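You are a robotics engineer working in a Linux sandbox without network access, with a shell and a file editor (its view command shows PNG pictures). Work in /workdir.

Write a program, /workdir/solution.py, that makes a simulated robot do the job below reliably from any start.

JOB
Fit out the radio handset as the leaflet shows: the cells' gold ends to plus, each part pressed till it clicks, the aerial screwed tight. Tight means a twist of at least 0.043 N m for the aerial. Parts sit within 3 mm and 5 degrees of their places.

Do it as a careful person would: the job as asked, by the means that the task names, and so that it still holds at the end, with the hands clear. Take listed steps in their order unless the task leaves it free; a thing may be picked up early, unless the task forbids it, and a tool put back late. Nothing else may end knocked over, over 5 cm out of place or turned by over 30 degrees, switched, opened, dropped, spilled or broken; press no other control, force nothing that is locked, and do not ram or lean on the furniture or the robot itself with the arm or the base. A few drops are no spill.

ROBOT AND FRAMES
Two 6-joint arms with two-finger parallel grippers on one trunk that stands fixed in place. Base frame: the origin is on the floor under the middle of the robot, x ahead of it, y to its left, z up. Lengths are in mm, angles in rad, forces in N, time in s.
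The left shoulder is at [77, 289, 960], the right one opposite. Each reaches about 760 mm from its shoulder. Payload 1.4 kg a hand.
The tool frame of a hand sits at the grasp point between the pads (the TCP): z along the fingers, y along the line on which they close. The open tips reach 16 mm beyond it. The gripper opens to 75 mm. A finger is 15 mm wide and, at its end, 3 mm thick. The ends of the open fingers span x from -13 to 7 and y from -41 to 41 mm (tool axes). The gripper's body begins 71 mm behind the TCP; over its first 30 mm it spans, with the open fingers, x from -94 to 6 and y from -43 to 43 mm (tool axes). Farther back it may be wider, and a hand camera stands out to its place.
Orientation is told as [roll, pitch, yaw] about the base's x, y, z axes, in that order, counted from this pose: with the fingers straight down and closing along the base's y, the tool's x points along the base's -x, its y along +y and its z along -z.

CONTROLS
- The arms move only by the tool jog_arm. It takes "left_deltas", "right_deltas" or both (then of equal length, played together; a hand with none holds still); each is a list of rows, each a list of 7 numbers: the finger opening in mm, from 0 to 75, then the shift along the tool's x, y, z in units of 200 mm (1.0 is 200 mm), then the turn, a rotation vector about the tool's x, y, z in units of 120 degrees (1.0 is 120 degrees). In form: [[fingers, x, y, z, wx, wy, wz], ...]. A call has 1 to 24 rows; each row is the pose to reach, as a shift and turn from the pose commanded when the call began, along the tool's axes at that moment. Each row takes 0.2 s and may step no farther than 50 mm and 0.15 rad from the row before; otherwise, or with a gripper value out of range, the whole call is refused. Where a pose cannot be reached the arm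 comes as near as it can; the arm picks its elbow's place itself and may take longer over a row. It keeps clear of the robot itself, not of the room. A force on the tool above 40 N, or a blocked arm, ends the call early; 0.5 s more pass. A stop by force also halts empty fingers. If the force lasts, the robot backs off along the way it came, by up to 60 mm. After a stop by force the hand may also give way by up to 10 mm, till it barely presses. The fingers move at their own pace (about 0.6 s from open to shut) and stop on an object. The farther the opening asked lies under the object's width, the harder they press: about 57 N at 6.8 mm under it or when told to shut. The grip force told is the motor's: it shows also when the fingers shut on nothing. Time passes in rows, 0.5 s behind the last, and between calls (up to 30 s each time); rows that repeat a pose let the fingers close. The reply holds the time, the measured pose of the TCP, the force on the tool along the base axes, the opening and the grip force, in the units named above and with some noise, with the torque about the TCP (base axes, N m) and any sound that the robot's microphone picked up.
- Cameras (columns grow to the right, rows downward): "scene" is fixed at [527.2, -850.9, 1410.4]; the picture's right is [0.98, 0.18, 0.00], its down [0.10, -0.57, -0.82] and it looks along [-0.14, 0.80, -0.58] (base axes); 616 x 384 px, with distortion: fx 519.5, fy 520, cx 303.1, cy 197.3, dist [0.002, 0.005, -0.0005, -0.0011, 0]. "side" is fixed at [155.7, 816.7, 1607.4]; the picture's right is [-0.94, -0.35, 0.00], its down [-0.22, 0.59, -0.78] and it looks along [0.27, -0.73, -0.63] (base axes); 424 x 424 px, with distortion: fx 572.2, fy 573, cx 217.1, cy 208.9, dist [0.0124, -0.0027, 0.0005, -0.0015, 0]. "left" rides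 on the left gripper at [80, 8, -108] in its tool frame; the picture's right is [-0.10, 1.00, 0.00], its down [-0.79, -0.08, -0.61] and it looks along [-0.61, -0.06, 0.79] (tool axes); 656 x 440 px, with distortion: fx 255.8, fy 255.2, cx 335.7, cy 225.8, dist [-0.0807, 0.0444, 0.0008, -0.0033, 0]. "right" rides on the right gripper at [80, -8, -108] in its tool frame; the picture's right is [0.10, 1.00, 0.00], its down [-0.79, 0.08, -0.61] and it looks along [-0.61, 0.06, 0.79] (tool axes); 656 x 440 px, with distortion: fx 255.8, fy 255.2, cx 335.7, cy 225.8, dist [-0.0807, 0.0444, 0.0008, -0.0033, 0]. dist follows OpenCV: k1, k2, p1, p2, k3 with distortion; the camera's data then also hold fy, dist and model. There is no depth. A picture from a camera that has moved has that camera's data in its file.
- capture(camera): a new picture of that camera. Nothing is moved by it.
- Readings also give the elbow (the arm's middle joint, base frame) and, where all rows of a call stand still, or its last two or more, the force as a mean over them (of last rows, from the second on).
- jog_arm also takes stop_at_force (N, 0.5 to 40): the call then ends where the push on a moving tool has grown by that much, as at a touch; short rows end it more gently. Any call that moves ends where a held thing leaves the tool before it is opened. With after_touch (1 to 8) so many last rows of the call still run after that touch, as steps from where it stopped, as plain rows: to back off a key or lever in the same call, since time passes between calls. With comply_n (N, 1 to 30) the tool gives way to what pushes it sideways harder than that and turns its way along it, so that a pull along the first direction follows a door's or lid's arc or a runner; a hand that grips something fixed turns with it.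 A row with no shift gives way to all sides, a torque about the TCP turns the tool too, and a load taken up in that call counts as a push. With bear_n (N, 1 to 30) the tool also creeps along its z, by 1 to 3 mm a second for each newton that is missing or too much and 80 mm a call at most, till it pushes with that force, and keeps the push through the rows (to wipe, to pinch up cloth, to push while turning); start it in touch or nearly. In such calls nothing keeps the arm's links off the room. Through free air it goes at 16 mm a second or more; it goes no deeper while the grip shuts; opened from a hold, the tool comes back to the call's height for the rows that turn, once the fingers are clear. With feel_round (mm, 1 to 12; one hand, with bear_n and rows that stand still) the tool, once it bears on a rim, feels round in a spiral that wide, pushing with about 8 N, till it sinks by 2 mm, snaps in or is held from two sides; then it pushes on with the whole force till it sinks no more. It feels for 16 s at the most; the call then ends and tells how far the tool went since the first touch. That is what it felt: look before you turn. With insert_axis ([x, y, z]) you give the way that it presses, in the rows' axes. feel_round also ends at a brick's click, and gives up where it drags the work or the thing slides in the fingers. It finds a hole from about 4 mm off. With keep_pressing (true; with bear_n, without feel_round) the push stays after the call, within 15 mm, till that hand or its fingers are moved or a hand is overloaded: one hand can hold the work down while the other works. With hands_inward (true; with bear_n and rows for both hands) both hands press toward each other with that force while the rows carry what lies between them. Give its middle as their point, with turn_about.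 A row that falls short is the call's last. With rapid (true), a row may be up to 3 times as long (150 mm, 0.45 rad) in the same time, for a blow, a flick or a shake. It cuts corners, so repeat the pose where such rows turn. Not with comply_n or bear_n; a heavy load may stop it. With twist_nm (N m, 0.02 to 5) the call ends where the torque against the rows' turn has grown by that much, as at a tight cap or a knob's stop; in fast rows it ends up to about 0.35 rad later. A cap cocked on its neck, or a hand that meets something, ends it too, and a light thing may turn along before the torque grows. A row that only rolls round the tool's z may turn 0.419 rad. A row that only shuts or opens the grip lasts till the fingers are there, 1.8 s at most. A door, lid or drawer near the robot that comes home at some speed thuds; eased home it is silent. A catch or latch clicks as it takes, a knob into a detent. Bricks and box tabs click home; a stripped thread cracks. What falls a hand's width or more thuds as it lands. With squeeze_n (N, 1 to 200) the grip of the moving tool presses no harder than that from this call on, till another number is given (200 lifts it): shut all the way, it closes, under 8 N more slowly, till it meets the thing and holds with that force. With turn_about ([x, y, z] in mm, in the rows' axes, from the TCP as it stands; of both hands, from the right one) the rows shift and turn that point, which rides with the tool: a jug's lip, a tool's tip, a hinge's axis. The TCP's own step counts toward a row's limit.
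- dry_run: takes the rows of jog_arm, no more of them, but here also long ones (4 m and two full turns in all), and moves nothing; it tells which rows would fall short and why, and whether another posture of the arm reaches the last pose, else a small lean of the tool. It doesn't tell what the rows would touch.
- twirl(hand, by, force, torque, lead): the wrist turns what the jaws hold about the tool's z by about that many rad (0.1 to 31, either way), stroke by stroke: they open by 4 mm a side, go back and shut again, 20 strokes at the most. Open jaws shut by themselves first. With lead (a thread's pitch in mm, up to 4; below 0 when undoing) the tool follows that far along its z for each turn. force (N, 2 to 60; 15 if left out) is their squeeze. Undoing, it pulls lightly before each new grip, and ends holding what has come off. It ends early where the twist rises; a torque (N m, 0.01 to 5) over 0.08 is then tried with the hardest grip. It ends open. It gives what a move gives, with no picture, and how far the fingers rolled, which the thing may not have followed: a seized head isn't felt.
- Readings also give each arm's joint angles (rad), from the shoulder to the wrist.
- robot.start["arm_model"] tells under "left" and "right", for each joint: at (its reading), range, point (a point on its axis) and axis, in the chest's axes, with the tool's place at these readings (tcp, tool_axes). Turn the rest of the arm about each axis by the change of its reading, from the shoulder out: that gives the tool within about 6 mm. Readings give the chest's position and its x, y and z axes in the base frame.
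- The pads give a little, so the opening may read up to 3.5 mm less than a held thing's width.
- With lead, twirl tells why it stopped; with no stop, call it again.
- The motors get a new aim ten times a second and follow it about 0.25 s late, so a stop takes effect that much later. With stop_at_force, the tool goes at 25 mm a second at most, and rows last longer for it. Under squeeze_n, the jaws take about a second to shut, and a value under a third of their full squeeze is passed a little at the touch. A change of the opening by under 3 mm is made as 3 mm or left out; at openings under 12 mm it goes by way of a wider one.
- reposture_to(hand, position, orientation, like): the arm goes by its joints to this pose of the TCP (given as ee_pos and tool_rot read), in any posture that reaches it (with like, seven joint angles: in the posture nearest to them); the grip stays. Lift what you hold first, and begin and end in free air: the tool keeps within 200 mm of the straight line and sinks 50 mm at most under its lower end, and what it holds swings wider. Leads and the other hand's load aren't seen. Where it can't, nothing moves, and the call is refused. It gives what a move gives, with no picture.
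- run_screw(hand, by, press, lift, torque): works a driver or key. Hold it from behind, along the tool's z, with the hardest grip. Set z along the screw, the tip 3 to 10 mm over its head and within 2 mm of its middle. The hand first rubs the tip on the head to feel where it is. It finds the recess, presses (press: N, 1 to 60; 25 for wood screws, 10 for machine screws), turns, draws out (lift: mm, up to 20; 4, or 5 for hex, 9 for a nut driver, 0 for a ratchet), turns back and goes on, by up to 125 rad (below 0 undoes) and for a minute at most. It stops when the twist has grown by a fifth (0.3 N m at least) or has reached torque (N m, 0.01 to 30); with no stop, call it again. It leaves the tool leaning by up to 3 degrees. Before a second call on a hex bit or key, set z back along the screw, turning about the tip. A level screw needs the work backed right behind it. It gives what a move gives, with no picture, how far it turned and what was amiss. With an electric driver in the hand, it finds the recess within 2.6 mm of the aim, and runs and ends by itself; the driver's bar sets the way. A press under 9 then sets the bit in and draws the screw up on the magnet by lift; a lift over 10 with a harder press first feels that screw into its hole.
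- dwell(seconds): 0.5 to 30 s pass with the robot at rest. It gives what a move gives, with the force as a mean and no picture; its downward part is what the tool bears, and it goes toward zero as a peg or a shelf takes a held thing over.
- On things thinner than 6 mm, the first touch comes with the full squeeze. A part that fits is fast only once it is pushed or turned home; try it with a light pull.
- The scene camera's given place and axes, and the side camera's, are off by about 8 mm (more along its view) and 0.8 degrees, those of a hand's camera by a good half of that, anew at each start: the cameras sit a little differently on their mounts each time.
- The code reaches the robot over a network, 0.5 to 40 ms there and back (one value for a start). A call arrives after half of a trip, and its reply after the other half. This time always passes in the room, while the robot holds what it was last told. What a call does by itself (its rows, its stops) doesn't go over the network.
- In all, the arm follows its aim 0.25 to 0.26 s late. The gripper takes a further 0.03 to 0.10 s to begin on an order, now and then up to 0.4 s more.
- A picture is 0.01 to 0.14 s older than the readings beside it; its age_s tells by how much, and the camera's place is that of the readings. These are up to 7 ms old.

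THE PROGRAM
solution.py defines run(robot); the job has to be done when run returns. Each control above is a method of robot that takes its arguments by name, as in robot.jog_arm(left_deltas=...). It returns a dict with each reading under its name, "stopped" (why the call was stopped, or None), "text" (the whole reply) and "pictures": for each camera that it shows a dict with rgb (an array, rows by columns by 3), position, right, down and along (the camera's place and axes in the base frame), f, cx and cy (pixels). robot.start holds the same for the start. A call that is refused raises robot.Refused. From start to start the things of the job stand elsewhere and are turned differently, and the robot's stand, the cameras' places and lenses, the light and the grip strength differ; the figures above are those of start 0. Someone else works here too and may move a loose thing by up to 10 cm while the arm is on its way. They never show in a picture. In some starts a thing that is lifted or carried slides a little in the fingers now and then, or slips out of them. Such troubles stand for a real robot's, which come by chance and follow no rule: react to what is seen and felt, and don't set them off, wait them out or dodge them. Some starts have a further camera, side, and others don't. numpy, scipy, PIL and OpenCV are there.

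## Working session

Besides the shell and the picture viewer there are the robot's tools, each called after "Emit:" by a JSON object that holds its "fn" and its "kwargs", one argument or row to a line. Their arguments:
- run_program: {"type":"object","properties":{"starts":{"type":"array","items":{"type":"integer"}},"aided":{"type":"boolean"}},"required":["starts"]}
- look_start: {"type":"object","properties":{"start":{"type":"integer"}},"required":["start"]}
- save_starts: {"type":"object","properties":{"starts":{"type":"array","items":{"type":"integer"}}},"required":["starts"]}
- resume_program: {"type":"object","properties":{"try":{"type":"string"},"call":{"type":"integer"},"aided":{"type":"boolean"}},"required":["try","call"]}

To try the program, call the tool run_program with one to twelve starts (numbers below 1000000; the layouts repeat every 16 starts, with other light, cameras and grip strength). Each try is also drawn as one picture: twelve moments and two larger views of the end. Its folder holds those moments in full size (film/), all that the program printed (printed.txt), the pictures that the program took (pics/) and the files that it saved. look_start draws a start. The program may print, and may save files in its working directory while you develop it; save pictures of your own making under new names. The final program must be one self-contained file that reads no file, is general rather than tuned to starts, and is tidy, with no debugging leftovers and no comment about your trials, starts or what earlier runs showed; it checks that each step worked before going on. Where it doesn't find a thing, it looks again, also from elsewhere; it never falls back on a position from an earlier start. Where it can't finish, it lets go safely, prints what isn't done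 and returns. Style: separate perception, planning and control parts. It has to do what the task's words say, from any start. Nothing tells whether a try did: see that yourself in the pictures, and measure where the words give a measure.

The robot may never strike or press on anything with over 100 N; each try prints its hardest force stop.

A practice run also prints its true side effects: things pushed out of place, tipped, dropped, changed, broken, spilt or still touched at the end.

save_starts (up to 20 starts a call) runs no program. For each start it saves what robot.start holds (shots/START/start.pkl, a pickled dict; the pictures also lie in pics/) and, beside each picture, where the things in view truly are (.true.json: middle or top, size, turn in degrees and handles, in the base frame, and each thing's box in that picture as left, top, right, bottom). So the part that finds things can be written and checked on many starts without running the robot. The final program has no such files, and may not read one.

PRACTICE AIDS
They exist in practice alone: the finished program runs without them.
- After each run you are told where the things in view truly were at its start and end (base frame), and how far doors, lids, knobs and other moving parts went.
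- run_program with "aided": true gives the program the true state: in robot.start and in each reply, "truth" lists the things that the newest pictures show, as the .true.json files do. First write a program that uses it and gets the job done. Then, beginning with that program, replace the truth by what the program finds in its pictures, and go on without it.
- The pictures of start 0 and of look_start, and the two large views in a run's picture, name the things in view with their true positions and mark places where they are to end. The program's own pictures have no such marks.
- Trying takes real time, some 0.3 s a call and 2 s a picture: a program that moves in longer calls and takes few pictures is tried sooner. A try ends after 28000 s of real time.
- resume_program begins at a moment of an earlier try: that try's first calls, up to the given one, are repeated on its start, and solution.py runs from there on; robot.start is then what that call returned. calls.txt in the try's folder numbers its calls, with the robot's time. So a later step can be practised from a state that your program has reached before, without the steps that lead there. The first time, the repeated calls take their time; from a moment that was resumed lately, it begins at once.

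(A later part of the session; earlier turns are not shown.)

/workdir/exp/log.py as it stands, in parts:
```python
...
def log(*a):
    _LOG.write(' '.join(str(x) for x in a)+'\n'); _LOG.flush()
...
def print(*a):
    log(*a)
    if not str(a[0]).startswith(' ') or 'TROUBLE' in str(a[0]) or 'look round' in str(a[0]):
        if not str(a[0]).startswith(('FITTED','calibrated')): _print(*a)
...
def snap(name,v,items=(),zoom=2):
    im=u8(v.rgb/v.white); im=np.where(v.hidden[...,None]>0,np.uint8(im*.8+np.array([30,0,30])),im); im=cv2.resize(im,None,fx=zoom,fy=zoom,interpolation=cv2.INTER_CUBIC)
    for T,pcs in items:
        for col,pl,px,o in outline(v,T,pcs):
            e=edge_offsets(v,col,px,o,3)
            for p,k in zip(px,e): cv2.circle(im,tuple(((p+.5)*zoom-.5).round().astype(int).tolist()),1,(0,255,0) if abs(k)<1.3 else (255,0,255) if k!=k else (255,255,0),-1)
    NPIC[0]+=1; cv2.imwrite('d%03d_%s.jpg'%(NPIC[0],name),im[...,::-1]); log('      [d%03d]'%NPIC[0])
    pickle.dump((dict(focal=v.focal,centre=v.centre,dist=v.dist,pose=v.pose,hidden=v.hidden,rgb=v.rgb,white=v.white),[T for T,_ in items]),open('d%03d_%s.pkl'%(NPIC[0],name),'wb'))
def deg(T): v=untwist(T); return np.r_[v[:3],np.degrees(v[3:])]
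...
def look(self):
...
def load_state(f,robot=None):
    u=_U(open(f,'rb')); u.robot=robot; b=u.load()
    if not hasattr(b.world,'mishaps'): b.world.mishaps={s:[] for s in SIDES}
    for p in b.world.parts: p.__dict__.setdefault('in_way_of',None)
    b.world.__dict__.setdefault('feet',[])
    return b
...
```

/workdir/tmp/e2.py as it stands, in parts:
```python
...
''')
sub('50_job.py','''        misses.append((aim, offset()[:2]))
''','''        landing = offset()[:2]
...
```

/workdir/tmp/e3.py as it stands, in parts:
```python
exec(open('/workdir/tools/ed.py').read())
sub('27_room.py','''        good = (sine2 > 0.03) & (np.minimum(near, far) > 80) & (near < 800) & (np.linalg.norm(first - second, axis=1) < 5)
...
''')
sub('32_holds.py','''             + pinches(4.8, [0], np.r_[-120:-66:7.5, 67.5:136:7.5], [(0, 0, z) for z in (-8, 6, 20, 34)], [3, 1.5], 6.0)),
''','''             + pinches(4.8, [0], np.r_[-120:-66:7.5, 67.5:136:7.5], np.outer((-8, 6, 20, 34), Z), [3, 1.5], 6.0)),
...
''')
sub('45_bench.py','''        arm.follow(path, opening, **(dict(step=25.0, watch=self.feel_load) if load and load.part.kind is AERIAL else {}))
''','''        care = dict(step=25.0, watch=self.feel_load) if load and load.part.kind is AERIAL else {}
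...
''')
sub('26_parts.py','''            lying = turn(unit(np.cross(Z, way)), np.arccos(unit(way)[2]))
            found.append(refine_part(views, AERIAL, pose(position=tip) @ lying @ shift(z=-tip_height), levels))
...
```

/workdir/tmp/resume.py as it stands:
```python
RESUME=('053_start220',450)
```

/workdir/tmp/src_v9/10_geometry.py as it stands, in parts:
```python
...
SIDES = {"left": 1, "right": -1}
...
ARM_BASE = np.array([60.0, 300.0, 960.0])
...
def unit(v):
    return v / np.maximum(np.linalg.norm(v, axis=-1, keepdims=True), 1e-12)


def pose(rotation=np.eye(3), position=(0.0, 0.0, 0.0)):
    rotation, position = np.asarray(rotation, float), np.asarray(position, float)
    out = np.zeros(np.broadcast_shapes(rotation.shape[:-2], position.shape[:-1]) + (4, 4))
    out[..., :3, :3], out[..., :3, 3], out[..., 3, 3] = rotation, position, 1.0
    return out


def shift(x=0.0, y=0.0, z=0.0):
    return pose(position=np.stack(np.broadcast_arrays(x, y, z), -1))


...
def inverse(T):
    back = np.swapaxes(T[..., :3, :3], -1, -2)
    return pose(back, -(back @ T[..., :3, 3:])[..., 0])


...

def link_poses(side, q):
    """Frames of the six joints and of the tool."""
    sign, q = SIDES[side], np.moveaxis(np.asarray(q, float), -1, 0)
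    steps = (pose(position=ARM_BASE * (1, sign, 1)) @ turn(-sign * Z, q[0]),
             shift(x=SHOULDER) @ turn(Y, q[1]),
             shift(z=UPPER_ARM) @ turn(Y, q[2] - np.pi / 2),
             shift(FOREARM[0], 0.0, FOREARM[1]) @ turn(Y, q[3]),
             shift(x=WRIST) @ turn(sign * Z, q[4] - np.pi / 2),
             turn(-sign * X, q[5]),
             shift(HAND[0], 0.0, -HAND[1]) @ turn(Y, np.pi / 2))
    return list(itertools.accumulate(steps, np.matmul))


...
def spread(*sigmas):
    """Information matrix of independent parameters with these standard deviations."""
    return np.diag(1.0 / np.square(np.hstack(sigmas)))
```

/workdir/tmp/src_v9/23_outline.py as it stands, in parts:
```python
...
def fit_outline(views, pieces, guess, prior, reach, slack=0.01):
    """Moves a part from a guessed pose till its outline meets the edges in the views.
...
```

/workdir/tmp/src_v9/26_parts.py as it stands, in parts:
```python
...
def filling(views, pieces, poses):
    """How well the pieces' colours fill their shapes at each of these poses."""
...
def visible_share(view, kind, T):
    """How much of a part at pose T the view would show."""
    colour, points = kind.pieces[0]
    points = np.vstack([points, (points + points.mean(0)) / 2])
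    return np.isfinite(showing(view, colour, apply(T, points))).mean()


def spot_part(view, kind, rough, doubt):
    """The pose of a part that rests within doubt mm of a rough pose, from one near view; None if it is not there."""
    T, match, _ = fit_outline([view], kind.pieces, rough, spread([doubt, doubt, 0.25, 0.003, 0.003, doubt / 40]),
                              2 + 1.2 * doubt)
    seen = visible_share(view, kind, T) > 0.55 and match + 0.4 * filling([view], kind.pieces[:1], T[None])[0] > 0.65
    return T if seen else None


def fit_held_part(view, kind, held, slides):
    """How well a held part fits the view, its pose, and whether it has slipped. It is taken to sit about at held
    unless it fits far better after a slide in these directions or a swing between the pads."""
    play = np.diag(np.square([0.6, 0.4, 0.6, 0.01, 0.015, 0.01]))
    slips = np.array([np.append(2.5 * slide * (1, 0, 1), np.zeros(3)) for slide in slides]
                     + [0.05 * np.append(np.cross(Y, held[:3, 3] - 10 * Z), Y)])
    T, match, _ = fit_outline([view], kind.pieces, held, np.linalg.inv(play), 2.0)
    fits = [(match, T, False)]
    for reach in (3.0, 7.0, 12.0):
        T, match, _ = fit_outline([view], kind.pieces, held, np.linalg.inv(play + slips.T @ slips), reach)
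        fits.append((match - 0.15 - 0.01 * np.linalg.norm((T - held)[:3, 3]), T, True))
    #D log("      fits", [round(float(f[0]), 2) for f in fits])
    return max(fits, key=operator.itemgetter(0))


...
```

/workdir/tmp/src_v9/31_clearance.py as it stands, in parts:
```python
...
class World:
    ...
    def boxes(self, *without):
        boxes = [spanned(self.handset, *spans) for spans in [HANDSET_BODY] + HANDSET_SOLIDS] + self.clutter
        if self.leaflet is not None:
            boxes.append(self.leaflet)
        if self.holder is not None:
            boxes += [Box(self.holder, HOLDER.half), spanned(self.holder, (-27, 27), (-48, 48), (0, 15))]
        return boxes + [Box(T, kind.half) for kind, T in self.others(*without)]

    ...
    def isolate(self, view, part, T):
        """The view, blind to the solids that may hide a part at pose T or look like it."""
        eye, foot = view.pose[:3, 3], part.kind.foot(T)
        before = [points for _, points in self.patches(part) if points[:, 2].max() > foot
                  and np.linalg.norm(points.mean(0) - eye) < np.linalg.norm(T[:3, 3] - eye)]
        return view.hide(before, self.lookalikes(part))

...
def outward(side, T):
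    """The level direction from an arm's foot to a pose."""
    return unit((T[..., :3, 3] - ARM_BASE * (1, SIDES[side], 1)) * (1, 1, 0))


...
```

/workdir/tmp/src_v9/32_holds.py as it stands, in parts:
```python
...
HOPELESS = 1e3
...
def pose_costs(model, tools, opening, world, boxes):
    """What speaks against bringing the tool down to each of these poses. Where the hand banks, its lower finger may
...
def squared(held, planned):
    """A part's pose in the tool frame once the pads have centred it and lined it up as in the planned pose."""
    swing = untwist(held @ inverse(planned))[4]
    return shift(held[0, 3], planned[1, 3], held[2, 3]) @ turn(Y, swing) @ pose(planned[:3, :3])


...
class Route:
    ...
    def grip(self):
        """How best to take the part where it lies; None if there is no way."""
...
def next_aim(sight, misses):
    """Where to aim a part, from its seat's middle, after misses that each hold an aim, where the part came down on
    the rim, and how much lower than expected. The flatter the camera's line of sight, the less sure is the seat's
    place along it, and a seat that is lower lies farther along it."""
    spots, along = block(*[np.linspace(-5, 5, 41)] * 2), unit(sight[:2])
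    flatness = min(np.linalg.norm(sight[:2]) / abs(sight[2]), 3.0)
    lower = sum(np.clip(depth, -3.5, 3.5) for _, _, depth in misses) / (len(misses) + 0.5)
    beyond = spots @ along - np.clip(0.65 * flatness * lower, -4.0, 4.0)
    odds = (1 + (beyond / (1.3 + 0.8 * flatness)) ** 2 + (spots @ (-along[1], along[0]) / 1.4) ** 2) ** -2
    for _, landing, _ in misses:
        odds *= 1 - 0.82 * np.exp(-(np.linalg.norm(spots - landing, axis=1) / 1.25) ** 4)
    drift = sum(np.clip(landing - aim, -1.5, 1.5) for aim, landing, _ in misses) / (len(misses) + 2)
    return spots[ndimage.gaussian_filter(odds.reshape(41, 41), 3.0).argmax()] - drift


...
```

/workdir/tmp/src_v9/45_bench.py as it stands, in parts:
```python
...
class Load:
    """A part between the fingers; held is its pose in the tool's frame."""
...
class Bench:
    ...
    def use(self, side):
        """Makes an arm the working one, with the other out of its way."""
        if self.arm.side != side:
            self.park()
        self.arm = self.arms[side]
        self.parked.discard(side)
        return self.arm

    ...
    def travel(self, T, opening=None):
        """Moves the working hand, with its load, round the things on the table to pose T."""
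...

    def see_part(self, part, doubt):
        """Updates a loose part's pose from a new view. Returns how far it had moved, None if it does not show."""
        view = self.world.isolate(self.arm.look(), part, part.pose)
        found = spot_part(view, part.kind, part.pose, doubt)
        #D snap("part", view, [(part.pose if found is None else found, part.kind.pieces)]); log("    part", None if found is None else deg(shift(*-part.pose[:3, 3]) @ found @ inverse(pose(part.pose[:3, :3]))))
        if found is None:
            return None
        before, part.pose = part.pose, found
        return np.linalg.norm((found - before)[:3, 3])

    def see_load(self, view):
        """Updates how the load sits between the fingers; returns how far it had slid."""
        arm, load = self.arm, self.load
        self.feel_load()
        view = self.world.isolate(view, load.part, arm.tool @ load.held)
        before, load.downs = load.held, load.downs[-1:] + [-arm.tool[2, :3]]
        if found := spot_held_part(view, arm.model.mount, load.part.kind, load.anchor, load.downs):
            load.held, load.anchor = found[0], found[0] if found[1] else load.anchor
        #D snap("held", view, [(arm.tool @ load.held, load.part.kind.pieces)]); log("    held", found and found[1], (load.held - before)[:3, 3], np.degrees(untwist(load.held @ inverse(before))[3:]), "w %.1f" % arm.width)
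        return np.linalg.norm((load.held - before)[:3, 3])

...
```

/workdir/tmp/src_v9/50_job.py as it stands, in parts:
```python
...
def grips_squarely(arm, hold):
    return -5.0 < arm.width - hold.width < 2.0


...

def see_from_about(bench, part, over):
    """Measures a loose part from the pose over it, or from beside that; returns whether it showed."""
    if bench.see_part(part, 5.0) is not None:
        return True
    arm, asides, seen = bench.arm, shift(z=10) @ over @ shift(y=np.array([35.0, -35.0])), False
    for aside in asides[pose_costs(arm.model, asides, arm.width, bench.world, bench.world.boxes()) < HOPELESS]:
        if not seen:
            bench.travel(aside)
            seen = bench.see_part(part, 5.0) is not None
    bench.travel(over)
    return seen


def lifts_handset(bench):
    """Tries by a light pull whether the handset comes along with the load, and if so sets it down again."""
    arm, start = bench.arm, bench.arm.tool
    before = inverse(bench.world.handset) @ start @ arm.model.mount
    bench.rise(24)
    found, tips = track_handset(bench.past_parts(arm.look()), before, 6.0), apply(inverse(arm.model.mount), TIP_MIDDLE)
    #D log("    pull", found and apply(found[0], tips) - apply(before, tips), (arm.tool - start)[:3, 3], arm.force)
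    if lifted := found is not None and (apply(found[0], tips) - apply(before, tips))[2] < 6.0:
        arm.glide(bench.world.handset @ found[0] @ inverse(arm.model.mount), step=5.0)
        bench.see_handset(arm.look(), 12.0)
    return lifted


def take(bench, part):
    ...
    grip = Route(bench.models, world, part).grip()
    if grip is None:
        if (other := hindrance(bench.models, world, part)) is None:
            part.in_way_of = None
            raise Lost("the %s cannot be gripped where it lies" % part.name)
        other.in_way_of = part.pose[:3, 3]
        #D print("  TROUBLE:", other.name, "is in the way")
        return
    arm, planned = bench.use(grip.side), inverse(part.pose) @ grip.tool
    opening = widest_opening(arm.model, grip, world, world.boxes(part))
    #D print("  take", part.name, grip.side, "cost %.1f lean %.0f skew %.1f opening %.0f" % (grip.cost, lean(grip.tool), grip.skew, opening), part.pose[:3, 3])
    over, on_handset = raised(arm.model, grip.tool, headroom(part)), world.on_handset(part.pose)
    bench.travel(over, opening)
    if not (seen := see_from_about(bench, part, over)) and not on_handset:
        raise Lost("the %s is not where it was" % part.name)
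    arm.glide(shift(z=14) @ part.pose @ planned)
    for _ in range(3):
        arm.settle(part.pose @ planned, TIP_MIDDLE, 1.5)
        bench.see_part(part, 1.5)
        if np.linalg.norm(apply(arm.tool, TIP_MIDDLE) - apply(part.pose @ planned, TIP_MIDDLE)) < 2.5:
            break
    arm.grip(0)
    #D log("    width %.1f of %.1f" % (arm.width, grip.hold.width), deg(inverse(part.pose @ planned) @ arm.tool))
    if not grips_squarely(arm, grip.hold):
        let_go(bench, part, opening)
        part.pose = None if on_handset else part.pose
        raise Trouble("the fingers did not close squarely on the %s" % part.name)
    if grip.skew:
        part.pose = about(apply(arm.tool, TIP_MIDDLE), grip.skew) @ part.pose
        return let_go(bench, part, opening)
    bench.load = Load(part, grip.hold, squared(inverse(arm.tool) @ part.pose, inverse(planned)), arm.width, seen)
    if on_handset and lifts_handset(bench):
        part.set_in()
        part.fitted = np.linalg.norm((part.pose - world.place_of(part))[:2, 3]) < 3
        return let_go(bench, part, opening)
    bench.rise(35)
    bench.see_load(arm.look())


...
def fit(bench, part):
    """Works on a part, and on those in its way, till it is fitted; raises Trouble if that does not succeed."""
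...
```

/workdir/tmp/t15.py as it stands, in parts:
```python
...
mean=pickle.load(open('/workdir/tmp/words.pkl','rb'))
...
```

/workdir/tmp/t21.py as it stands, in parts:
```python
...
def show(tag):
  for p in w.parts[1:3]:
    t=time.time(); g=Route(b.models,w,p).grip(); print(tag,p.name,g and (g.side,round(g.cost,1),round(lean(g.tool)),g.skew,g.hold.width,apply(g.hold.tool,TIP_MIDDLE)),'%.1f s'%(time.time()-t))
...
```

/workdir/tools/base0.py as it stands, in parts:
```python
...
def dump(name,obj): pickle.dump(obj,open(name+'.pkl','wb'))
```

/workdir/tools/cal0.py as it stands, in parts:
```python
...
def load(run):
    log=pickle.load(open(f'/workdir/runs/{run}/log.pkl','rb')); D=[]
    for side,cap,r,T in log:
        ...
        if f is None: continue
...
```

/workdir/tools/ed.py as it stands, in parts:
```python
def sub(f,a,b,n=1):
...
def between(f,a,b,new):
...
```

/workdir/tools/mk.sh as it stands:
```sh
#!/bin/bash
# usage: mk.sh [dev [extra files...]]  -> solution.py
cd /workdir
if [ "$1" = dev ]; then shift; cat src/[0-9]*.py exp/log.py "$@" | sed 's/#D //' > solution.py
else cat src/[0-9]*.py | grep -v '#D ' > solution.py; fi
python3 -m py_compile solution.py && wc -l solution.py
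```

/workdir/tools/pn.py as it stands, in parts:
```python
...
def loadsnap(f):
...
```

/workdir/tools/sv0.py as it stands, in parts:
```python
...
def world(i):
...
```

```bash
cd /workdir && cat > tmp/e4.py <<'E'
exec(open('/workdir/tools/ed.py').read())
sub('32_holds.py','''    lower = sum(np.clip(depth, -3.5, 3.5) for _, _, depth in misses) / (len(misses) + 0.5)
    beyond = spots @ along - np.clip(0.65 * flatness * lower, -4.0, 4.0)
''','''    on_rim = [max(depth, -3.5) for _, _, depth in misses if depth < 4]
    beyond = spots @ along - np.clip(0.65 * flatness * sum(on_rim) / (len(on_rim) + 0.5), -4.0, 4.0)
''')
E
python3 tmp/e4.py; cat > tmp/t2.py <<'E'
import sys
_n=__name__; __name__='x'
exec(open('/workdir/tools/pn.py').read())
RIM={'cover':14.5,'crystal':6.2,'red knob':9.1,'blue knob':9.1,'aerial':8.5}
rows=[]
for d in sorted(sum((glob.glob('/workdir/runs/%s_*'%r) for r in sys.argv[1:]),[])):
    L=open(d+'/log.txt').read().split('\n'); cur=None; at=None
    for i,l in enumerate(L):
        if m:=re.match(r'  @(\d+)',l): at=int(m[1])
        m=re.match(r'  take ((?:first |second )?)(.*) (left|right) cost \S+ lean (\S+)',l)
        if m: cur=dict(d=d,name=m[2],full=m[1]+m[2],side=m[3],lean=float(m[4]),snaps=[],at=at,out=''); rows.append(cur)
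        if cur is None: continue
        if l.startswith('    part ['): cur['snaps'].append(re.search(r'd\d+',L[i-1])[0])
        if m:=re.search(r'try .* height (\S+)',l): cur['out']+=' '+m[1]
        if m:=re.search(r'    width (\S+)',l): cur['out']+=' w'+m[1]
        if l.startswith('FITTED'): cur=None
out=[]
for r in rows:
    if len(r['snaps'])<2: continue
    b=load_state(r['d']+'/s%04d.pkl'%r['at']); part=next(p for p in b.world.parts if p.name==r['full']); kind=part.kind
    S=[loadsnap(r['d']+'/'+n+'_part.pkl') for n in r['snaps']]
    V=[b.world.isolate(v,part,T) for v,(T,) in S]; T=S[-1][1][0]; T0=part.pose
    G=T.copy(); G[2,3]=T0[2,3]
    F,match,_=fit_outline([V[0],V[-1]],kind.pieces,G,spread([5,5,2.,.003,.003,.1]),5.,0.15)
    o=outward(r['side'],T0); reach=np.linalg.norm((T0[:3,3]-ARM_BASE*(1,SIDES[r['side']],1))[:2])
    s=unit((T[:3,3]-V[-1].pose[:3,3])*(1,1,0))
    out.append((reach,'%s %-10s reach %3.0f lean %3.0f | used-survey along %5.1f z %4.1f | joint-survey along %5.1f z %4.1f m %.2f |%s'%(r['d'][-12:],r['name'],reach,r['lean'],(T-T0)[:3,3]@s,(T-T0)[2,3],(F-T0)[:3,3]@s,(F-T0)[2,3],match,r['out'][:40])))
for _,l in sorted(out): print(l)
E
python3 tmp/t2.py 056 057 > tmp/t2.txt; wc -l tmp/t2.txt; awk 'NR%4==0' tmp/t2.txt | head -30; echo; tail -52 tmp/t2.txt
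```

```text
165 tmp/t2.txt
056_start236 cell       reach 258 lean   7 | used-survey along   0.0 z -0.6 | joint-survey along   0.8 z -2.2 m 0.82 | w13.0
057_start305 red knob   reach 316 lean  -7 | used-survey along  -1.7 z  0.0 | joint-survey along  -1.9 z  0.3 m 0.90 | w16.8 0.4
056_start237 cell       reach 336 lean   0 | used-survey along   0.5 z  0.3 | joint-survey along  -0.3 z  1.7 m 0.80 | w12.9
056_start268 crystal    reach 338 lean   0 | used-survey along   0.3 z -0.1 | joint-survey along   1.3 z -1.6 m 0.68 | w14.8 0.3
056_start233 cell       reach 353 lean   8 | used-survey along   0.8 z -0.2 | joint-survey along   1.1 z -0.9 m 0.75 | w12.9
056_start233 red knob   reach 378 lean  30 | used-survey along  -0.7 z -0.3 | joint-survey along   1.9 z -1.8 m 1.00 | w15.9 9.7 1.6
057_start314 blue knob  reach 399 lean  22 | used-survey along   0.3 z -0.0 | joint-survey along  -0.1 z  0.1 m 1.00 | w16.2 8.1 8.2 0.1
056_start237 crystal    reach 417 lean   8 | used-survey along   1.6 z -0.1 | joint-survey along   1.7 z -0.4 m 0.91 | w15.3 0.5
057_start304 red knob   reach 426 lean   8 | used-survey along  -0.5 z  0.0 | joint-survey along   0.3 z -0.8 m 1.00 | w16.0 1.4
057_start304 aerial     reach 435 lean  30 | used-survey along  -2.7 z  0.0 | joint-survey along  -2.3 z -0.1 m 1.00 | w13.8 3.6
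057_start309 aerial     reach 437 lean  22 | used-survey along  -0.9 z  0.2 | joint-survey along  -0.6 z  0.3 m 1.00 | w13.6 2.4
056_start237 cell       reach 442 lean  -8 | used-survey along  -0.2 z -0.0 | joint-survey along  -0.4 z -0.3 m 0.78 | w12.9
056_start268 aerial     reach 453 lean  22 | used-survey along  -0.2 z  0.1 | joint-survey along  -0.6 z  0.3 m 1.00 | w13.5 3.1
057_start300 aerial     reach 453 lean  23 | used-survey along   0.1 z  0.2 | joint-survey along  -0.8 z  0.8 m 1.00 | w13.4 3.0
057_start306 blue knob  reach 472 lean   7 | used-survey along  -1.0 z  0.0 | joint-survey along   0.5 z -1.4 m 0.94 | w16.8 1.1
056_start231 crystal    reach 473 lean  15 | used-survey along   1.5 z -0.1 | joint-survey along   4.2 z -2.3 m 0.38 | w14.9 0.9
056_start244 aerial     reach 478 lean  22 | used-survey along   0.4 z  0.1 | joint-survey along  -0.7 z  0.8 m 1.00 | w13.5 3.2
057_start305 blue knob  reach 482 lean   0 | used-survey along  -1.3 z  0.0 | joint-survey along  -1.4 z  0.3 m 0.90 | w16.5 0.3
057_start304 cell       reach 487 lean  -0 | used-survey along  -1.0 z  0.5 | joint-survey along  -1.6 z  2.2 m 0.71 | w12.8
057_start319 crystal    reach 497 lean  38 | used-survey along  -0.9 z -0.0 | joint-survey along  -1.0 z -0.1 m 0.95 | w14.8
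056_start233 blue knob  reach 499 lean   0 | used-survey along   2.7 z -0.0 | joint-survey along   2.4 z  0.3 m 0.98 | w15.9 9.5 9.8 9.7 1.5
056_start268 red knob   reach 501 lean   0 | used-survey along   2.1 z  0.1 | joint-survey along  -1.1 z  4.0 m 0.98 | w16.2 7.6 -0.4
057_start300 red knob   reach 502 lean  -0 | used-survey along  -1.4 z  0.1 | joint-survey along  -4.0 z  3.3 m 0.98 | w17.0 -0.2
056_start243 red knob   reach 505 lean   0 | used-survey along   0.2 z  0.0 | joint-survey along  -0.5 z  1.0 m 0.99 | w16.8 0.8
056_start252 cover      reach 534 lean  15 | used-survey along   2.4 z  0.3 | joint-survey along   1.5 z  1.4 m 1.00 | w53.4 1.9
056_start268 cover      reach 534 lean  15 | used-survey along   1.6 z  0.2 | joint-survey along   0.3 z  1.2 m 1.00 | w53.5 0.4
057_start284 cover      reach 535 lean  15 | used-survey along   1.1 z  0.5 | joint-survey along  -0.6 z  2.0 m 0.99 | w53.3 14.3 0.3
057_start306 cover      reach 544 lean  30 | used-survey along  -0.8 z -0.1 | joint-survey along  -0.3 z -0.3 m 0.97 | w53.3 1.5
056_start243 cover      reach 548 lean  22 | used-survey along   0.4 z  0.1 | joint-survey along   0.2 z  0.2 m 0.92 | w53.4 0.7
057_start260 cell       reach 555 lean  22 | used-survey along   0.2 z  0.6 | joint-survey along  -0.9 z  1.5 m 0.76 | w12.7

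056_start243 blue knob  reach 545 lean  23 | used-survey along  -0.7 z -0.1 | joint-survey along   1.7 z -1.6 m 1.00 | w16.8 1.0
057_start304 blue knob  reach 545 lean  30 | used-survey along  -2.3 z -0.3 | joint-survey along   1.3 z -2.3 m 1.00 | w16.0 10.2 2.4
056_start243 cover      reach 548 lean  22 | used-survey along   0.4 z  0.1 | joint-survey along   0.2 z  0.2 m 0.92 | w53.4 0.7
056_start231 cell       reach 552 lean -13 | used-survey along  -1.5 z  0.1 | joint-survey along  -1.7 z  0.9 m 0.86 | w12.7
057_start276 cell       reach 555 lean  22 | used-survey along  -0.5 z  0.4 | joint-survey along  -0.5 z  0.8 m 0.76 | w12.6
056_start232 red knob   reach 555 lean  23 | used-survey along  -0.6 z -0.2 | joint-survey along   1.1 z -1.3 m 1.00 | w16.9 1.5
057_start260 cell       reach 555 lean  22 | used-survey along   0.2 z  0.6 | joint-survey along  -0.9 z  1.5 m 0.76 | w12.7
056_start244 cell       reach 556 lean  22 | used-survey along   0.2 z  0.6 | joint-survey along  -1.4 z  1.7 m 0.73 | w12.8
056_start237 cover      reach 557 lean  22 | used-survey along   0.8 z -0.1 | joint-survey along  -0.8 z  0.5 m 0.81 | w53.4 1.0
057_start305 aerial     reach 564 lean  23 | used-survey along  -1.3 z  0.1 | joint-survey along  -1.7 z  0.3 m 1.00 | w13.0 3.8
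056_start252 cell       reach 566 lean  23 | used-survey along   2.9 z -0.8 | joint-survey along   3.2 z -1.5 m 0.81 | w12.8
056_start231 cover      reach 566 lean  30 | used-survey along  -0.1 z -0.1 | joint-survey along  -1.4 z  0.1 m 0.90 | w53.3 1.0
057_start300 cell       reach 566 lean  23 | used-survey along   4.2 z -0.6 | joint-survey along   4.3 z -1.3 m 0.79 | w12.6
056_start268 cell       reach 567 lean  23 | used-survey along   1.5 z -0.5 | joint-survey along   2.5 z -1.5 m 0.79 | w12.8
056_start236 cell       reach 567 lean  23 | used-survey along   1.8 z -0.7 | joint-survey along   1.5 z -0.9 m 0.77 | w12.7
057_start284 cell       reach 567 lean  23 | used-survey along   2.9 z -1.2 | joint-survey along   2.7 z -1.6 m 0.80 | w12.7
057_start319 aerial     reach 570 lean  30 | used-survey along  -1.0 z  0.1 | joint-survey along  -1.1 z  0.1 m 1.00 | w13.6 3.4
056_start243 aerial     reach 570 lean  30 | used-survey along  -2.2 z -0.2 | joint-survey along  -1.3 z -0.4 m 1.00 | w13.5 9.1 3.9
057_start314 cell       reach 576 lean  22 | used-survey along  -0.7 z  0.8 | joint-survey along  -1.5 z  1.8 m 0.88 | w12.7
057_start305 cell       reach 576 lean -14 | used-survey along  -0.2 z  0.0 | joint-survey along   0.4 z -0.4 m 0.90 | w12.8
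056_start238 cover      reach 576 lean  30 | used-survey along   0.5 z -0.1 | joint-survey along  -0.9 z  0.1 m 0.95 | w64.4 1.3
056_start232 cell       reach 582 lean -13 | used-survey along  -1.3 z  0.2 | joint-survey along  -1.9 z  1.6 m 0.49 | w12.7
057_start304 cover      reach 582 lean  30 | used-survey along  -1.4 z -0.5 | joint-survey along  -1.1 z -0.8 m 0.99 | w53.3 1.7
056_start233 cover      reach 586 lean  30 | used-survey along   2.4 z -0.2 | joint-survey along   3.4 z -0.5 m 0.97 | w53.4 1.2
056_start233 aerial     reach 592 lean  30 | used-survey along   0.1 z  0.1 | joint-survey along   0.4 z  0.1 m 1.00 | w13.5 3.4
056_start252 blue knob  reach 599 lean  30 | used-survey along   5.8 z  0.2 | joint-survey along   3.0 z  1.7 m 1.00 | w15.9 6.5 6.6 6.6 6.3 6.5 6.7 -1.5
056_start236 blue knob  reach 600 lean  30 | used-survey along   5.5 z  0.2 | joint-survey along   2.7 z  1.5 m 1.00 | w16.1 6.3 6.1 6.1 6.4 6.4 6.2 -1.5
056_start268 blue knob  reach 600 lean  30 | used-survey along   5.5 z  0.1 | joint-survey along   3.9 z  0.9 m 1.00 | w16.2 6.5 6.5 6.6 6.8 6.5 6.4 -1.7
057_start300 blue knob  reach 600 lean  30 | used-survey along   6.5 z  0.3 | joint-survey along   1.0 z  2.8 m 1.00 | w16.8 6.4 6.5 6.1 -1.5
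057_start284 blue knob  reach 600 lean  30 | used-survey along   5.7 z  0.2 | joint-survey along   2.6 z  1.8 m 1.00 | w16.2 6.4 6.0 -1.3
057_start260 blue knob  reach 604 lean  30 | used-survey along   1.9 z -0.1 | joint-survey along  -0.0 z  0.7 m 1.00 | w16.1 2.1
057_start276 blue knob  reach 604 lean  30 | used-survey along   2.4 z -0.1 | joint-survey along   0.3 z  0.8 m 1.00 | w16.2 2.7
056_start237 cell       reach 605 lean  45 | used-survey along  -2.2 z  0.3 | joint-survey along  -1.7 z  0.3 m 0.67 | w12.9
056_start238 cell       reach 605 lean -19 | used-survey along  -0.3 z -0.1 | joint-survey along   0.8 z -1.3 m 0.70 | w12.8
056_start244 blue knob  reach 605 lean  30 | used-survey along   1.2 z  0.0 | joint-survey along  -2.5 z  1.8 m 1.00 | w16.0 7.0 7.1 7.1 7.2 6.9 6.9 6.9 7.1 7
056_start238 cell       reach 605 lean -19 | used-survey along  -0.2 z -0.4 | joint-survey along   0.5 z -1.4 m 0.68 | w12.8
057_start306 red knob   reach 606 lean  30 | used-survey along  -2.7 z -0.3 | joint-survey along   0.9 z -2.2 m 1.00 | w16.8 1.7
057_start314 cover      reach 608 lean  37 | used-survey along  -1.3 z -0.2 | joint-survey along  -0.6 z -0.4 m 1.00 | w53.5 1.7
056_start243 cell       reach 618 lean -21 | used-survey along   0.1 z  0.5 | joint-survey along  -3.0 z  3.0 m 0.82 | w12.6
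056_start243 cell       reach 618 lean -21 | used-survey along  -0.0 z  0.4 | joint-survey along  -0.3 z  1.1 m 0.93 | w12.6
057_start319 crystal    reach 618 lean  45 | used-survey along  -1.8 z -0.5 | joint-survey along   2.8 z -1.2 m 0.80 | w14.8 1.0
056_start232 cell       reach 631 lean -31 | used-survey along   0.4 z  0.3 | joint-survey along  -0.0 z  2.3 m 0.89 | w12.9
056_start232 cell       reach 636 lean  38 | used-survey along   0.8 z -0.1 | joint-survey along   2.3 z -0.5 m 0.76 | w48.8
056_start243 cell       reach 636 lean  45 | used-survey along  -2.1 z  0.4 | joint-survey along  -1.1 z  0.3 m 0.61 | w12.3
057_start306 aerial     reach 642 lean  45 | used-survey along  -2.2 z -0.7 | joint-survey along  -1.8 z -1.0 m 0.99 | w13.7 1.3 1.3 0.9 1.1 0.7 0.9 8.6 0.8 3
057_start314 crystal    reach 664 lean  49 | used-survey along   7.4 z -1.4 | joint-survey along  17.6 z -1.9 m 0.87 | w0.0
057_start314 crystal    reach 671 lean  49 | used-survey along  -7.8 z -0.8 | joint-survey along  -0.3 z -1.9 m 0.97 | w0.0
057_start314 crystal    reach 674 lean  44 | used-survey along   9.6 z -0.1 | joint-survey along   9.7 z -0.1 m 0.90 | w14.6
057_start314 crystal    reach 690 lean  49 | used-survey along  -1.5 z -0.5 | joint-survey along   3.7 z -1.3 m 0.91 | w14.6
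057_start314 crystal    reach 690 lean  49 | used-survey along  -9.1 z -1.4 | joint-survey along   1.9 z -2.9 m 0.89 | w0.0
057_start314 crystal    reach 692 lean  49 | used-survey along  -0.9 z -0.5 | joint-survey along   3.9 z -1.3 m 0.79 | w14.6
057_start314 crystal    reach 696 lean  49 | used-survey along -11.0 z -1.4 | joint-survey along   0.6 z -2.9 m 0.91 | w0.0
```

```bash
cd /workdir && cat > tmp/t3.py <<'E'
src=open('/workdir/tmp/t2.py').read().split('out=[]')[0]; exec(src)
HOME={'cover':1.0,'crystal':0.4,'red knob':0.95,'blue knob':0.95,'aerial':3.3}
res=[]
PARAMS=[(0.7,0.3),(1.0,0.3),(1.0,0.5),(1.5,0.3),(1.5,0.5)]
for r in rows:
    if len(r['snaps'])<2 or r['at'] is None: continue
    b=load_state(r['d']+'/s%04d.pkl'%r['at']); part=next(p for p in b.world.parts if p.name==r['full']); kind=part.kind
    S=[loadsnap(r['d']+'/'+n+'_part.pkl') for n in r['snaps']]
    V=[b.world.isolate(v,part,T) for v,(T,) in S]; T=S[-1][1][0]; T0=part.pose; T1=S[0][1][0]
    hs=[float(x) for x in r['out'].split() if x[0]!='w']
    e=hs[-1]-HOME[r['name']] if hs and r['name'] in HOME and abs(hs[-1]-HOME[r['name']])<3.5 else np.nan
    s=unit((T[:3,3]-V[-1].pose[:3,3])*(1,1,0))
    row=[r['lean'],e,(T-T0)[2,3],(T-T0)[:3,3]@s]
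    for sz,sl in PARAMS:
        F,match,_=fit_outline([V[0],V[-1]],kind.pieces,T1,spread([4,4,sz,.003,.003,.04]),4.,sl)
        row+=[(F-T0)[2,3],(F-T0)[:3,3]@s]
    res.append((r['d'][-12:],r['name'],row))
pickle.dump(res,open('/workdir/tmp/t3.pkl','wb'))
E
time python3 tmp/t3.py 052 053 056 057; cat > tmp/t4.py <<'E'
import pickle,numpy as np
np.set_printoptions(precision=2,suppress=True,linewidth=200)
res=pickle.load(open('/workdir/tmp/t3.pkl','rb'))
for key in ('knob','crystal','cover','aerial','cell'):
  for lo,hi in((-60,18),(18,90)):
    A=np.array([r for d,n,r in res if key in n and lo<r[0]<=hi])
    if not len(A): continue
    ok=np.isfinite(A[:,1]); near=np.abs(A[:,3])<12
    print(key,lo,hi,len(A),ok.sum(),'rms resid',np.sqrt(np.mean((A[ok,1:2]+A[ok,2::2]-A[ok,2:3])**2,0)) if ok.any() else '','dz rms',np.sqrt((A[:,2::2]**2).mean(0)),'along mad',np.mean(np.abs(A[near,3::2]),0))
for d,n,r in res:
    if '314' in d and n=='crystal': print(np.array(r))
E
python3 tmp/t4.py
```

```text
knob -60 18 44 42 rms resid [0.74 0.62 0.58 0.57 0.66 0.54] dz rms [0.04 0.31 0.55 0.43 0.93 0.75] along mad [1.2  1.24 1.27 1.26 1.32 1.3 ]
knob 18 90 38 38 rms resid [1.31 1.28 1.35 1.33 1.45 1.43] dz rms [0.22 0.73 0.99 0.86 1.23 1.12] along mad [2.4  1.51 1.49 1.65 1.51 1.72]
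crystal -60 18 31 26 rms resid [0.39 0.59 0.97 0.92 1.54 1.51] dz rms [0.11 0.64 1.05 0.98 1.62 1.58] along mad [1.3  1.77 2.   1.87 2.33 2.2 ]
crystal 18 90 51 14 rms resid [1.44 1.36 1.5  1.4  1.7  1.57] dz rms [0.41 0.75 0.97 0.79 1.17 1.02] along mad [2.03 1.74 1.84 2.01 1.98 2.15]
cover -60 18 12 12 rms resid [0.67 0.53 0.58 0.58 0.64 0.63] dz rms [0.3  0.85 1.01 0.93 1.13 1.06] along mad [1.31 0.7  0.65 0.65 0.62 0.63]
cover 18 90 29 27 rms resid [0.57 0.66 0.7  0.68 0.72 0.71] dz rms [0.32 0.59 0.65 0.62 0.69 0.66] along mad [1.35 0.89 0.85 0.82 0.82 0.8 ]
aerial 18 90 38 37 rms resid [0.61 0.54 0.54 0.57 0.56 0.59] dz rms [0.27 0.55 0.62 0.62 0.67 0.67] along mad [0.96 0.75 0.76 0.75 0.77 0.76]
cell -60 18 50 0 rms resid  dz rms [0.43 1.18 1.54 1.63 1.85 2.01] along mad [0.9  1.1  1.21 1.17 1.31 1.26]
cell 18 90 30 0 rms resid  dz rms [0.7  1.33 1.55 1.6  1.7  1.83] along mad [1.32 1.68 1.81 1.89 1.91 1.98]
[49.     nan -0.77 -7.83 -1.23 -1.95 -1.42 -1.39 -1.   -2.15 -1.62 -0.93 -1.16 -1.76]
[49.     nan -1.44  7.39 -1.56 17.27 -1.74 17.56 -1.47 17.73 -1.83 17.73 -1.64 17.96]
[44.     nan -0.06  9.58 -0.19 10.03 -0.24 10.14 -0.27 10.47 -0.26 10.17 -0.36 10.7 ]
[49.     nan -1.42 -9.06 -1.95 -0.66 -2.22  0.1  -1.71 -1.02 -2.53  0.93 -2.   -0.29]
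[49.     nan -0.55 -1.48 -0.87  2.5  -1.04  2.95 -0.76  2.47 -1.24  3.57 -0.89  2.8 ]
[ 49.      nan  -1.41 -10.96  -1.97  -1.94  -2.31  -0.91  -1.66  -2.48  -2.59  -0.19  -1.95  -1.83]
[49.     nan -0.53 -0.94 -0.89  2.92 -1.06  3.37 -0.92  3.47 -1.2   3.8  -1.13  4.03]
[ 8.    0.2  -0.09 -0.32 -0.61  0.11 -1.04  0.43 -1.06  0.35 -1.62  0.88 -1.75  0.88]
real	0m32.320s
user	0m30.757s
sys	0m1.838s
```

```bash
cd /workdir && python3 - <<'E'
import pickle,numpy as np
np.set_printoptions(precision=1,suppress=True,linewidth=200,floatmode='fixed')
res=pickle.load(open('/workdir/tmp/t3.pkl','rb'))
for d,n,r in res:
    if ('knob' in n or 'crys' in n) and r[0]>18 and np.isfinite(r[1]) and (abs(r[1])>.8 or abs(r[4])>.8): print(d,int(d[-3:])%16,n,np.array(r))
E
```

```text
052_start208 0 blue knob [30.0  1.7 -0.3 -3.0 -1.2 -0.9 -1.6 -0.4 -1.5 -0.3 -1.9  0.1 -1.9  0.2]
052_start209 1 crystal [22.0 -0.7 -0.1  1.1 -0.8  2.6 -1.3  3.1 -1.0  2.7 -1.8  3.4 -1.6  3.4]
052_start211 3 crystal [37.0  2.9 -0.1 -1.6 -0.2 -0.9 -0.2 -0.8 -0.1 -0.4 -0.3 -0.7 -0.1 -0.4]
052_start212 4 blue knob [30.0  0.9  0.1  3.1  0.8  1.0  1.1  0.6  0.6  1.3  1.4  0.2  0.8  1.1]
052_start213 5 blue knob [22.0  0.7 -0.2 -1.2 -0.9  0.2 -1.2  0.6 -1.1  0.6 -1.6  1.0 -1.5  0.9]
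052_start214 6 crystal [22.0 -0.5 -0.4  2.4 -1.7  6.4 -2.5  7.3 -1.5  6.2 -3.1  7.8 -2.2  6.9]
052_start214 6 blue knob [38.0 -1.1 -0.3  1.1 -0.9  2.4 -1.1  2.7 -1.1  3.1 -1.2  2.9 -1.4  3.4]
052_start217 9 crystal [45.0  2.1 -0.2 -1.7 -0.6  0.6 -0.7  0.9 -0.6  1.1 -0.8  1.1 -0.8  1.4]
053_start219 11 red knob [23.0 -1.1  0.2  1.5  0.9  0.1  1.3 -0.3  1.2 -0.3  1.7 -0.7  1.6 -0.7]
053_start220 12 blue knob [30.0  3.2  0.9 10.0  1.8  5.9  2.5  5.0  2.0  5.4  3.1  4.2  2.7  4.7]
053_start223 15 crystal [45.0  2.5 -0.4  0.9 -1.2  4.1 -1.4  4.5 -1.3  4.7 -1.6  4.9 -1.6  5.2]
053_start223 15 red knob [30.0 -0.4 -0.3 -2.0 -0.9 -1.0 -1.2 -0.6 -1.3 -0.3 -1.4 -0.4 -1.7  0.1]
053_start227 3 crystal [37.0  2.4 -0.2 -1.9 -0.6 -0.5 -0.7 -0.2 -0.7  0.3 -0.8  0.0 -0.9  0.6]
053_start227 3 blue knob [38.0 -0.8  0.0  2.8  0.2  1.9  0.3  1.8  0.0  2.2  0.3  1.8  0.1  2.2]
053_start228 4 blue knob [30.0  1.8  0.2  4.5  0.9  1.7  1.2  1.3  0.6  2.2  1.4  1.0  0.8  2.0]
053_start230 6 crystal [22.0  0.0 -0.2  1.0 -1.1  3.4 -1.6  4.1 -1.2  3.7 -2.4  5.2 -1.7  4.2]
056_start233 9 crystal [45.0  1.5 -0.1  0.9 -0.4  2.7 -0.5  2.9 -0.3  2.9 -0.6  3.0 -0.4  3.0]
056_start233 9 red knob [30.0  0.7 -0.3 -0.7 -1.2  1.2 -1.6  1.7 -1.5  1.9 -1.9  2.2 -2.0  2.4]
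056_start236 12 blue knob [30.0 -2.5  0.2  5.5  0.6  4.0  0.8  3.8  0.5  4.1  1.0  3.5  0.7  3.9]
056_start238 14 blue knob [22.0  0.9 -0.1 -1.8 -0.8  0.4 -1.2  0.9 -0.5  0.1 -1.6  1.3 -0.8  0.4]
056_start244 4 blue knob [30.0 -1.1  0.0  1.2  0.3 -0.5  0.5 -0.7  0.0  0.0  0.6 -0.8  0.0 -0.0]
056_start252 12 blue knob [30.0 -2.5  0.2  5.8  0.8  4.2  1.0  3.8  0.8  4.0  1.4  3.4  1.1  3.8]
056_start268 12 blue knob [30.0 -2.6  0.1  5.5  0.5  4.6  0.6  4.4  0.5  4.5  0.7  4.2  0.7  4.3]
057_start260 4 blue knob [30.0  1.2 -0.1  1.9 -0.2  1.3 -0.2  1.4 -0.6  2.0 -0.3  1.5 -0.8  2.3]
057_start276 4 blue knob [30.0  1.8 -0.1  2.4 -0.0  1.6 -0.1  1.6 -0.4  2.2 -0.1  1.6 -0.4  2.2]
057_start284 12 blue knob [30.0 -2.2  0.2  5.7  0.7  4.1  0.9  3.8  0.7  4.1  1.1  3.5  0.8  3.9]
057_start300 12 blue knob [30.0 -2.5  0.3  6.5  1.1  3.5  1.4  3.0  0.9  3.8  1.7  2.6  1.2  3.5]
057_start304 0 blue knob [30.0  1.4 -0.3 -2.3 -1.2 -0.1 -1.6  0.5 -1.4  0.3 -2.0  1.0 -1.9  0.9]
057_start305 1 crystal [22.0 -0.1 -0.4  2.4 -1.0  3.4 -1.6  4.1 -1.6  4.2 -2.1  4.7 -2.2  4.9]
057_start306 2 red knob [30.0  0.8 -0.3 -2.7 -1.2 -0.4 -1.6  0.2 -1.5  0.2 -2.0  0.7 -2.0  0.8]
057_start309 5 crystal [22.0  0.8 -0.2  0.3 -0.9  1.3 -1.4  1.8 -1.4  1.8 -1.8  2.3 -1.9  2.5]
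057_start309 5 red knob [23.0 -0.8  0.0 -1.4  0.2 -1.7  0.3 -1.8  0.3 -1.8  0.5 -2.0  0.5 -2.0]
057_start314 10 blue knob [22.0 -0.8 -0.0  0.3 -0.2  0.3 -0.3  0.4 -0.4  0.6 -0.4  0.5 -0.6  0.8]
057_start319 15 crystal [45.0  0.6 -0.5 -1.8 -0.8  2.1 -0.9  2.3 -0.7  2.0 -1.0  2.4 -0.8  2.1]
```

```bash
cd /workdir && cat > tmp/e5.py <<'E'
exec(open('/workdir/tools/ed.py').read())
sub('10_geometry.py','''def link_poses(''','''def flatness(sight):
    """How far a line of sight runs for each mm that it falls."""
    return np.linalg.norm(sight[:2]) / max(-sight[2], 1e-3)


def link_poses(''')
between('26_parts.py','def spot_part(','def fit_held_part','''def spot_part(view, kind, rough, doubt, higher_view=None):
    """The pose of a part that rests within doubt mm of a rough pose, from a near view; None if it is not there.
    In a flat view a small error in height passes for a large one in place, which a higher view tells apart."""
    if higher_view and flatness((rough - view.pose)[:3, 3]) > 2.5:
        views, sigmas, slack = [higher_view, view], (4.0, 4.0, 1.0), 0.3
    else:
        views, sigmas, slack = [view], (doubt, doubt, 0.25), 0.01
    T, match, _ = fit_outline(views, kind.pieces, rough, spread(sigmas, 0.003, 0.003, doubt / 40), 2 + 1.2 * doubt, slack)
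    seen = visible_share(view, kind, T) > 0.55 and match + 0.4 * filling([view], kind.pieces[:1], T[None])[0] > 0.65
    return T if seen else None


'''.replace('''    T, match, _ = fit_outline(views, kind.pieces, rough, spread(sigmas, 0.003, 0.003, doubt / 40), 2 + 1.2 * doubt, slack)
''','''    prior = spread(sigmas, [0.003, 0.003, doubt / 40])
    T, match, _ = fit_outline(views, kind.pieces, rough, prior, 2 + 1.2 * doubt, slack)
'''))
sub('32_holds.py','''    flatness = min(np.linalg.norm(sight[:2]) / abs(sight[2]), 3.0)
''','''    flat = min(flatness(sight), 3.0)
''')
sub('32_holds.py','0.65 * flatness *','0.65 * flat *'); sub('32_holds.py','0.8 * flatness))','0.8 * flat))')
between('45_bench.py','    def see_part(','    def see_load','''    def see_part(self, part, doubt, higher_view=None):
        """Updates a loose part's pose from a new view. Returns that view, None if the part does not show."""
        view = self.world.isolate(self.arm.look(), part, part.pose)
        found = spot_part(view, part.kind, part.pose, doubt, higher_view)
        #D snap("part", view, [(part.pose if found is None else found, part.kind.pieces)]); log("    part", None if found is None else deg(shift(*-part.pose[:3, 3]) @ found @ inverse(pose(part.pose[:3, :3]))))
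        if found is None:
            return None
        part.pose = found
        return view

''')
between('50_job.py','def see_from_about(','def lifts_handset','''def see_from_about(bench, part, over):
    """Measures a loose part from the pose over it, or from beside that; returns the view that showed it, if any."""
    if view := bench.see_part(part, 5.0):
        return view
    arm, asides = bench.arm, shift(z=10) @ over @ shift(y=np.array([35.0, -35.0]))
    for aside in asides[pose_costs(arm.model, asides, arm.width, bench.world, bench.world.boxes()) < HOPELESS]:
        if not view:
            bench.travel(aside)
            view = bench.see_part(part, 5.0)
    bench.travel(over)
    return view


''')
sub('50_job.py','''    if not (seen := see_from_about(bench, part, over)) and not on_handset:''','''    if not (view := see_from_about(bench, part, over)) and not on_handset:''')
sub('50_job.py','bench.see_part(part, 1.5)','bench.see_part(part, 1.5, view)')
sub('50_job.py','''    if not grips_squarely(arm, grip.hold):
        let_go''','''    held = squared(inverse(arm.tool) @ part.pose, inverse(planned))
    part.pose = shift(z=(grip.tool @ inverse(planned) - part.pose)[2, 3]) @ part.pose
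    if not grips_squarely(arm, grip.hold):
        let_go''')
sub('50_job.py','Load(part, grip.hold, squared(inverse(arm.tool) @ part.pose, inverse(planned)), arm.width, seen)','Load(part, grip.hold, held, arm.width, trusted=bool(view))')
sub('50_job.py','''    arm, planned = bench.use(grip.side), inverse(part.pose) @ grip.tool
''','''    arm, planned, height = bench.use(grip.side), inverse(part.pose) @ grip.tool, part.pose[2, 3]
''')
sub('50_job.py','shift(z=(grip.tool @ inverse(planned) - part.pose)[2, 3])','shift(z=height - part.pose[2, 3])')
E
python3 tmp/e5.py; grep -n "see_part\|spot_part" src/*.py exp/log.py | cut -c1-140; cat tools/rs.sh; tools/rs.sh runs/057_start314 227
```

```text
src/26_parts.py:185:def spot_part(view, kind, rough, doubt, higher_view=None):
src/45_bench.py:156:    def see_part(self, part, doubt, higher_view=None):
src/45_bench.py:159:        found = spot_part(view, part.kind, part.pose, doubt, higher_view)
src/50_job.py:40:    if view := bench.see_part(part, 5.0):
src/50_job.py:46:            view = bench.see_part(part, 5.0)
src/50_job.py:85:        bench.see_part(part, 1.5, view)
#!/bin/bash
# rs.sh TRY CALL [extra] -> dev build that resumes
cd /workdir; echo "RESUME=('$1',$2)" > tmp/resume.py; shift; shift; tools/mk.sh dev tmp/resume.py "$@"
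2618 solution.py
```

```bash
cd /workdir && sed -n 70,110p exp/log.py; cat > tmp/h.py <<'E'
def hook(bench):
    fit(bench, bench.world.parts[3]); return True
E
tools/rs.sh 057_start314 227 tmp/h.py
```

```text
    for s,a in bench.arms.items(): a.reply=keep[s]
def load_state(f,robot=None):
    u=_U(open(f,'rb')); u.robot=robot; b=u.load()
    if not hasattr(b.world,'mishaps'): b.world.mishaps={s:[] for s in SIDES}
    for p in b.world.parts: p.__dict__.setdefault('in_way_of',None)
    b.world.__dict__.setdefault('feet',[])
    return b
_run=run
def run(robot):
    if 'RESUME' not in globals(): return _run(Counted(robot))
    robot=Counted(robot); Counted.n=RESUME[1]
    b=load_state('/workdir/runs/%s/s%04d.pkl'%RESUME,robot)
    if 'hook' in globals() and hook(b): return
    globals()['Bench']=lambda r:b; b.get_ready=lambda:None
    _save=save_state
    def save(bench,tag=''):
        del b.get_ready; k=globals()['Bench']; globals()['Bench']=type(b); _save(bench,tag); globals()['Bench']=k; b.get_ready=lambda:None
    globals()['save_state']=save
    _run(robot)
def path_report(b,path,balls):
    q=np.vstack([b.arm.joints,path]); q=np.vstack([np.linspace(a,c,12) for a,c in zip(q,q[1:])]); c,r=arm_balls(b.arm.model,q,balls)
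    g=clearance(c,r,b.world.boxes(b.load and b.load.part)); return 'gaps %d %d %d | %d'%(g[0],g.min(),g[-1],g[12:24].min())
2620 solution.py
```

Emit:
{"fn": "resume_program", "kwargs": {
  "try": "057_start314",
  "call": 227
}}

```text
start 314: the program ran to its end; ended at 558 s after 59 calls; force stops 0; side effects: none; picture: runs/058_start314/film.png
truly, at the start (base frame, mm): radio handset middle [516.0, -98.0, 767.0], turned 137.0 degrees; green cell middle [513.0, -336.0, 747.0], turned -165.0 degrees; green cell middle [636.0, -264.0, 747.0], turned 52.0 degrees; cell cover middle [511.0, 108.0, 752.0], turned -116.0 degrees; crystal middle [587.0, 43.0, 744.0], turned 63.0 degrees; red stick knob middle [393.0, 60.0, 750.0], turned -17.0 degrees; blue stick knob middle [421.0, 126.0, 750.0], turned 66.0 degrees; aerial middle [541.0, -274.0, 798.0], turned -97.0 degrees; yellow two-by-two sloped brick middle [455.0, -515.0, 752.0], turned 87.0 degrees; black two-by-two sloped brick middle [455.0, -425.0, 752.0], turned 94.0 degrees; red two-by-two sloped brick middle [530.0, -515.0, 752.0], turned 92.0 degrees; black two-by-two sloped brick middle [530.0, -425.0, 752.0], turned 97.0 degrees; toy wheel middle [535.0, -611.0, 754.0], turned to 0.0 degrees (shut 0.0, open 360.0); cell holder middle [489.0, -267.0, 750.0], turned -97.0 degrees; toy wheel middle [535.0, -709.0, 754.0], turned to 0.0 degrees (shut 0.0, open 360.0); grey two-by-four building plate middle [605.0, -515.0, 745.0], turned -82.0 degrees
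truly, at the end (base frame, mm): radio handset middle [516.0, -99.0, 767.0], turned 137.0 degrees; green cell middle [520.0, -94.0, 781.0], turned 140.0 degrees; green cell middle [540.0, -72.0, 781.0], turned 135.0 degrees; cell cover middle [530.0, -83.0, 782.0], turned 137.0 degrees; crystal middle [517.0, -156.0, 782.0], turned -43.0 degrees; red stick knob middle [393.0, 60.0, 750.0], turned -17.0 degrees; blue stick knob middle [421.0, 126.0, 750.0], turned 66.0 degrees; aerial middle [541.0, -274.0, 798.0], turned -97.0 degrees; cell holder middle [489.0, -267.0, 750.0], turned -97.0 degrees; leaflet middle [795.0, -83.0, 873.0], turned -90.0 degrees; black two-by-two sloped brick middle [530.0, -425.0, 752.0], turned 97.0 degrees; black two-by-two sloped brick middle [455.0, -425.0, 752.0], turned 94.0 degrees; red two-by-two sloped brick middle [605.0, -425.0, 752.0], turned -90.0 degrees; red two-by-two sloped brick middle [530.0, -515.0, 752.0], turned 92.0 degrees; yellow two-by-two sloped brick middle [455.0, -515.0, 752.0], turned 87.0 degrees; grey two-by-four building plate middle [605.0, -515.0, 745.0], turned -82.0 degrees
truly, parts that move: toy wheel turns from 0 (shut) to 360 (open) degrees: 0 at the start, 0 to 0 on the way, 0 at the end; toy wheel turns from 0 (shut) to 360 (open) degrees: 0 at the start, 0 to 0 on the way, 0 at the end; toy wheel turns from 0 (shut) to 360 (open) degrees: 0 at the start, 0 to 0 on the way, 0 at the end
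```

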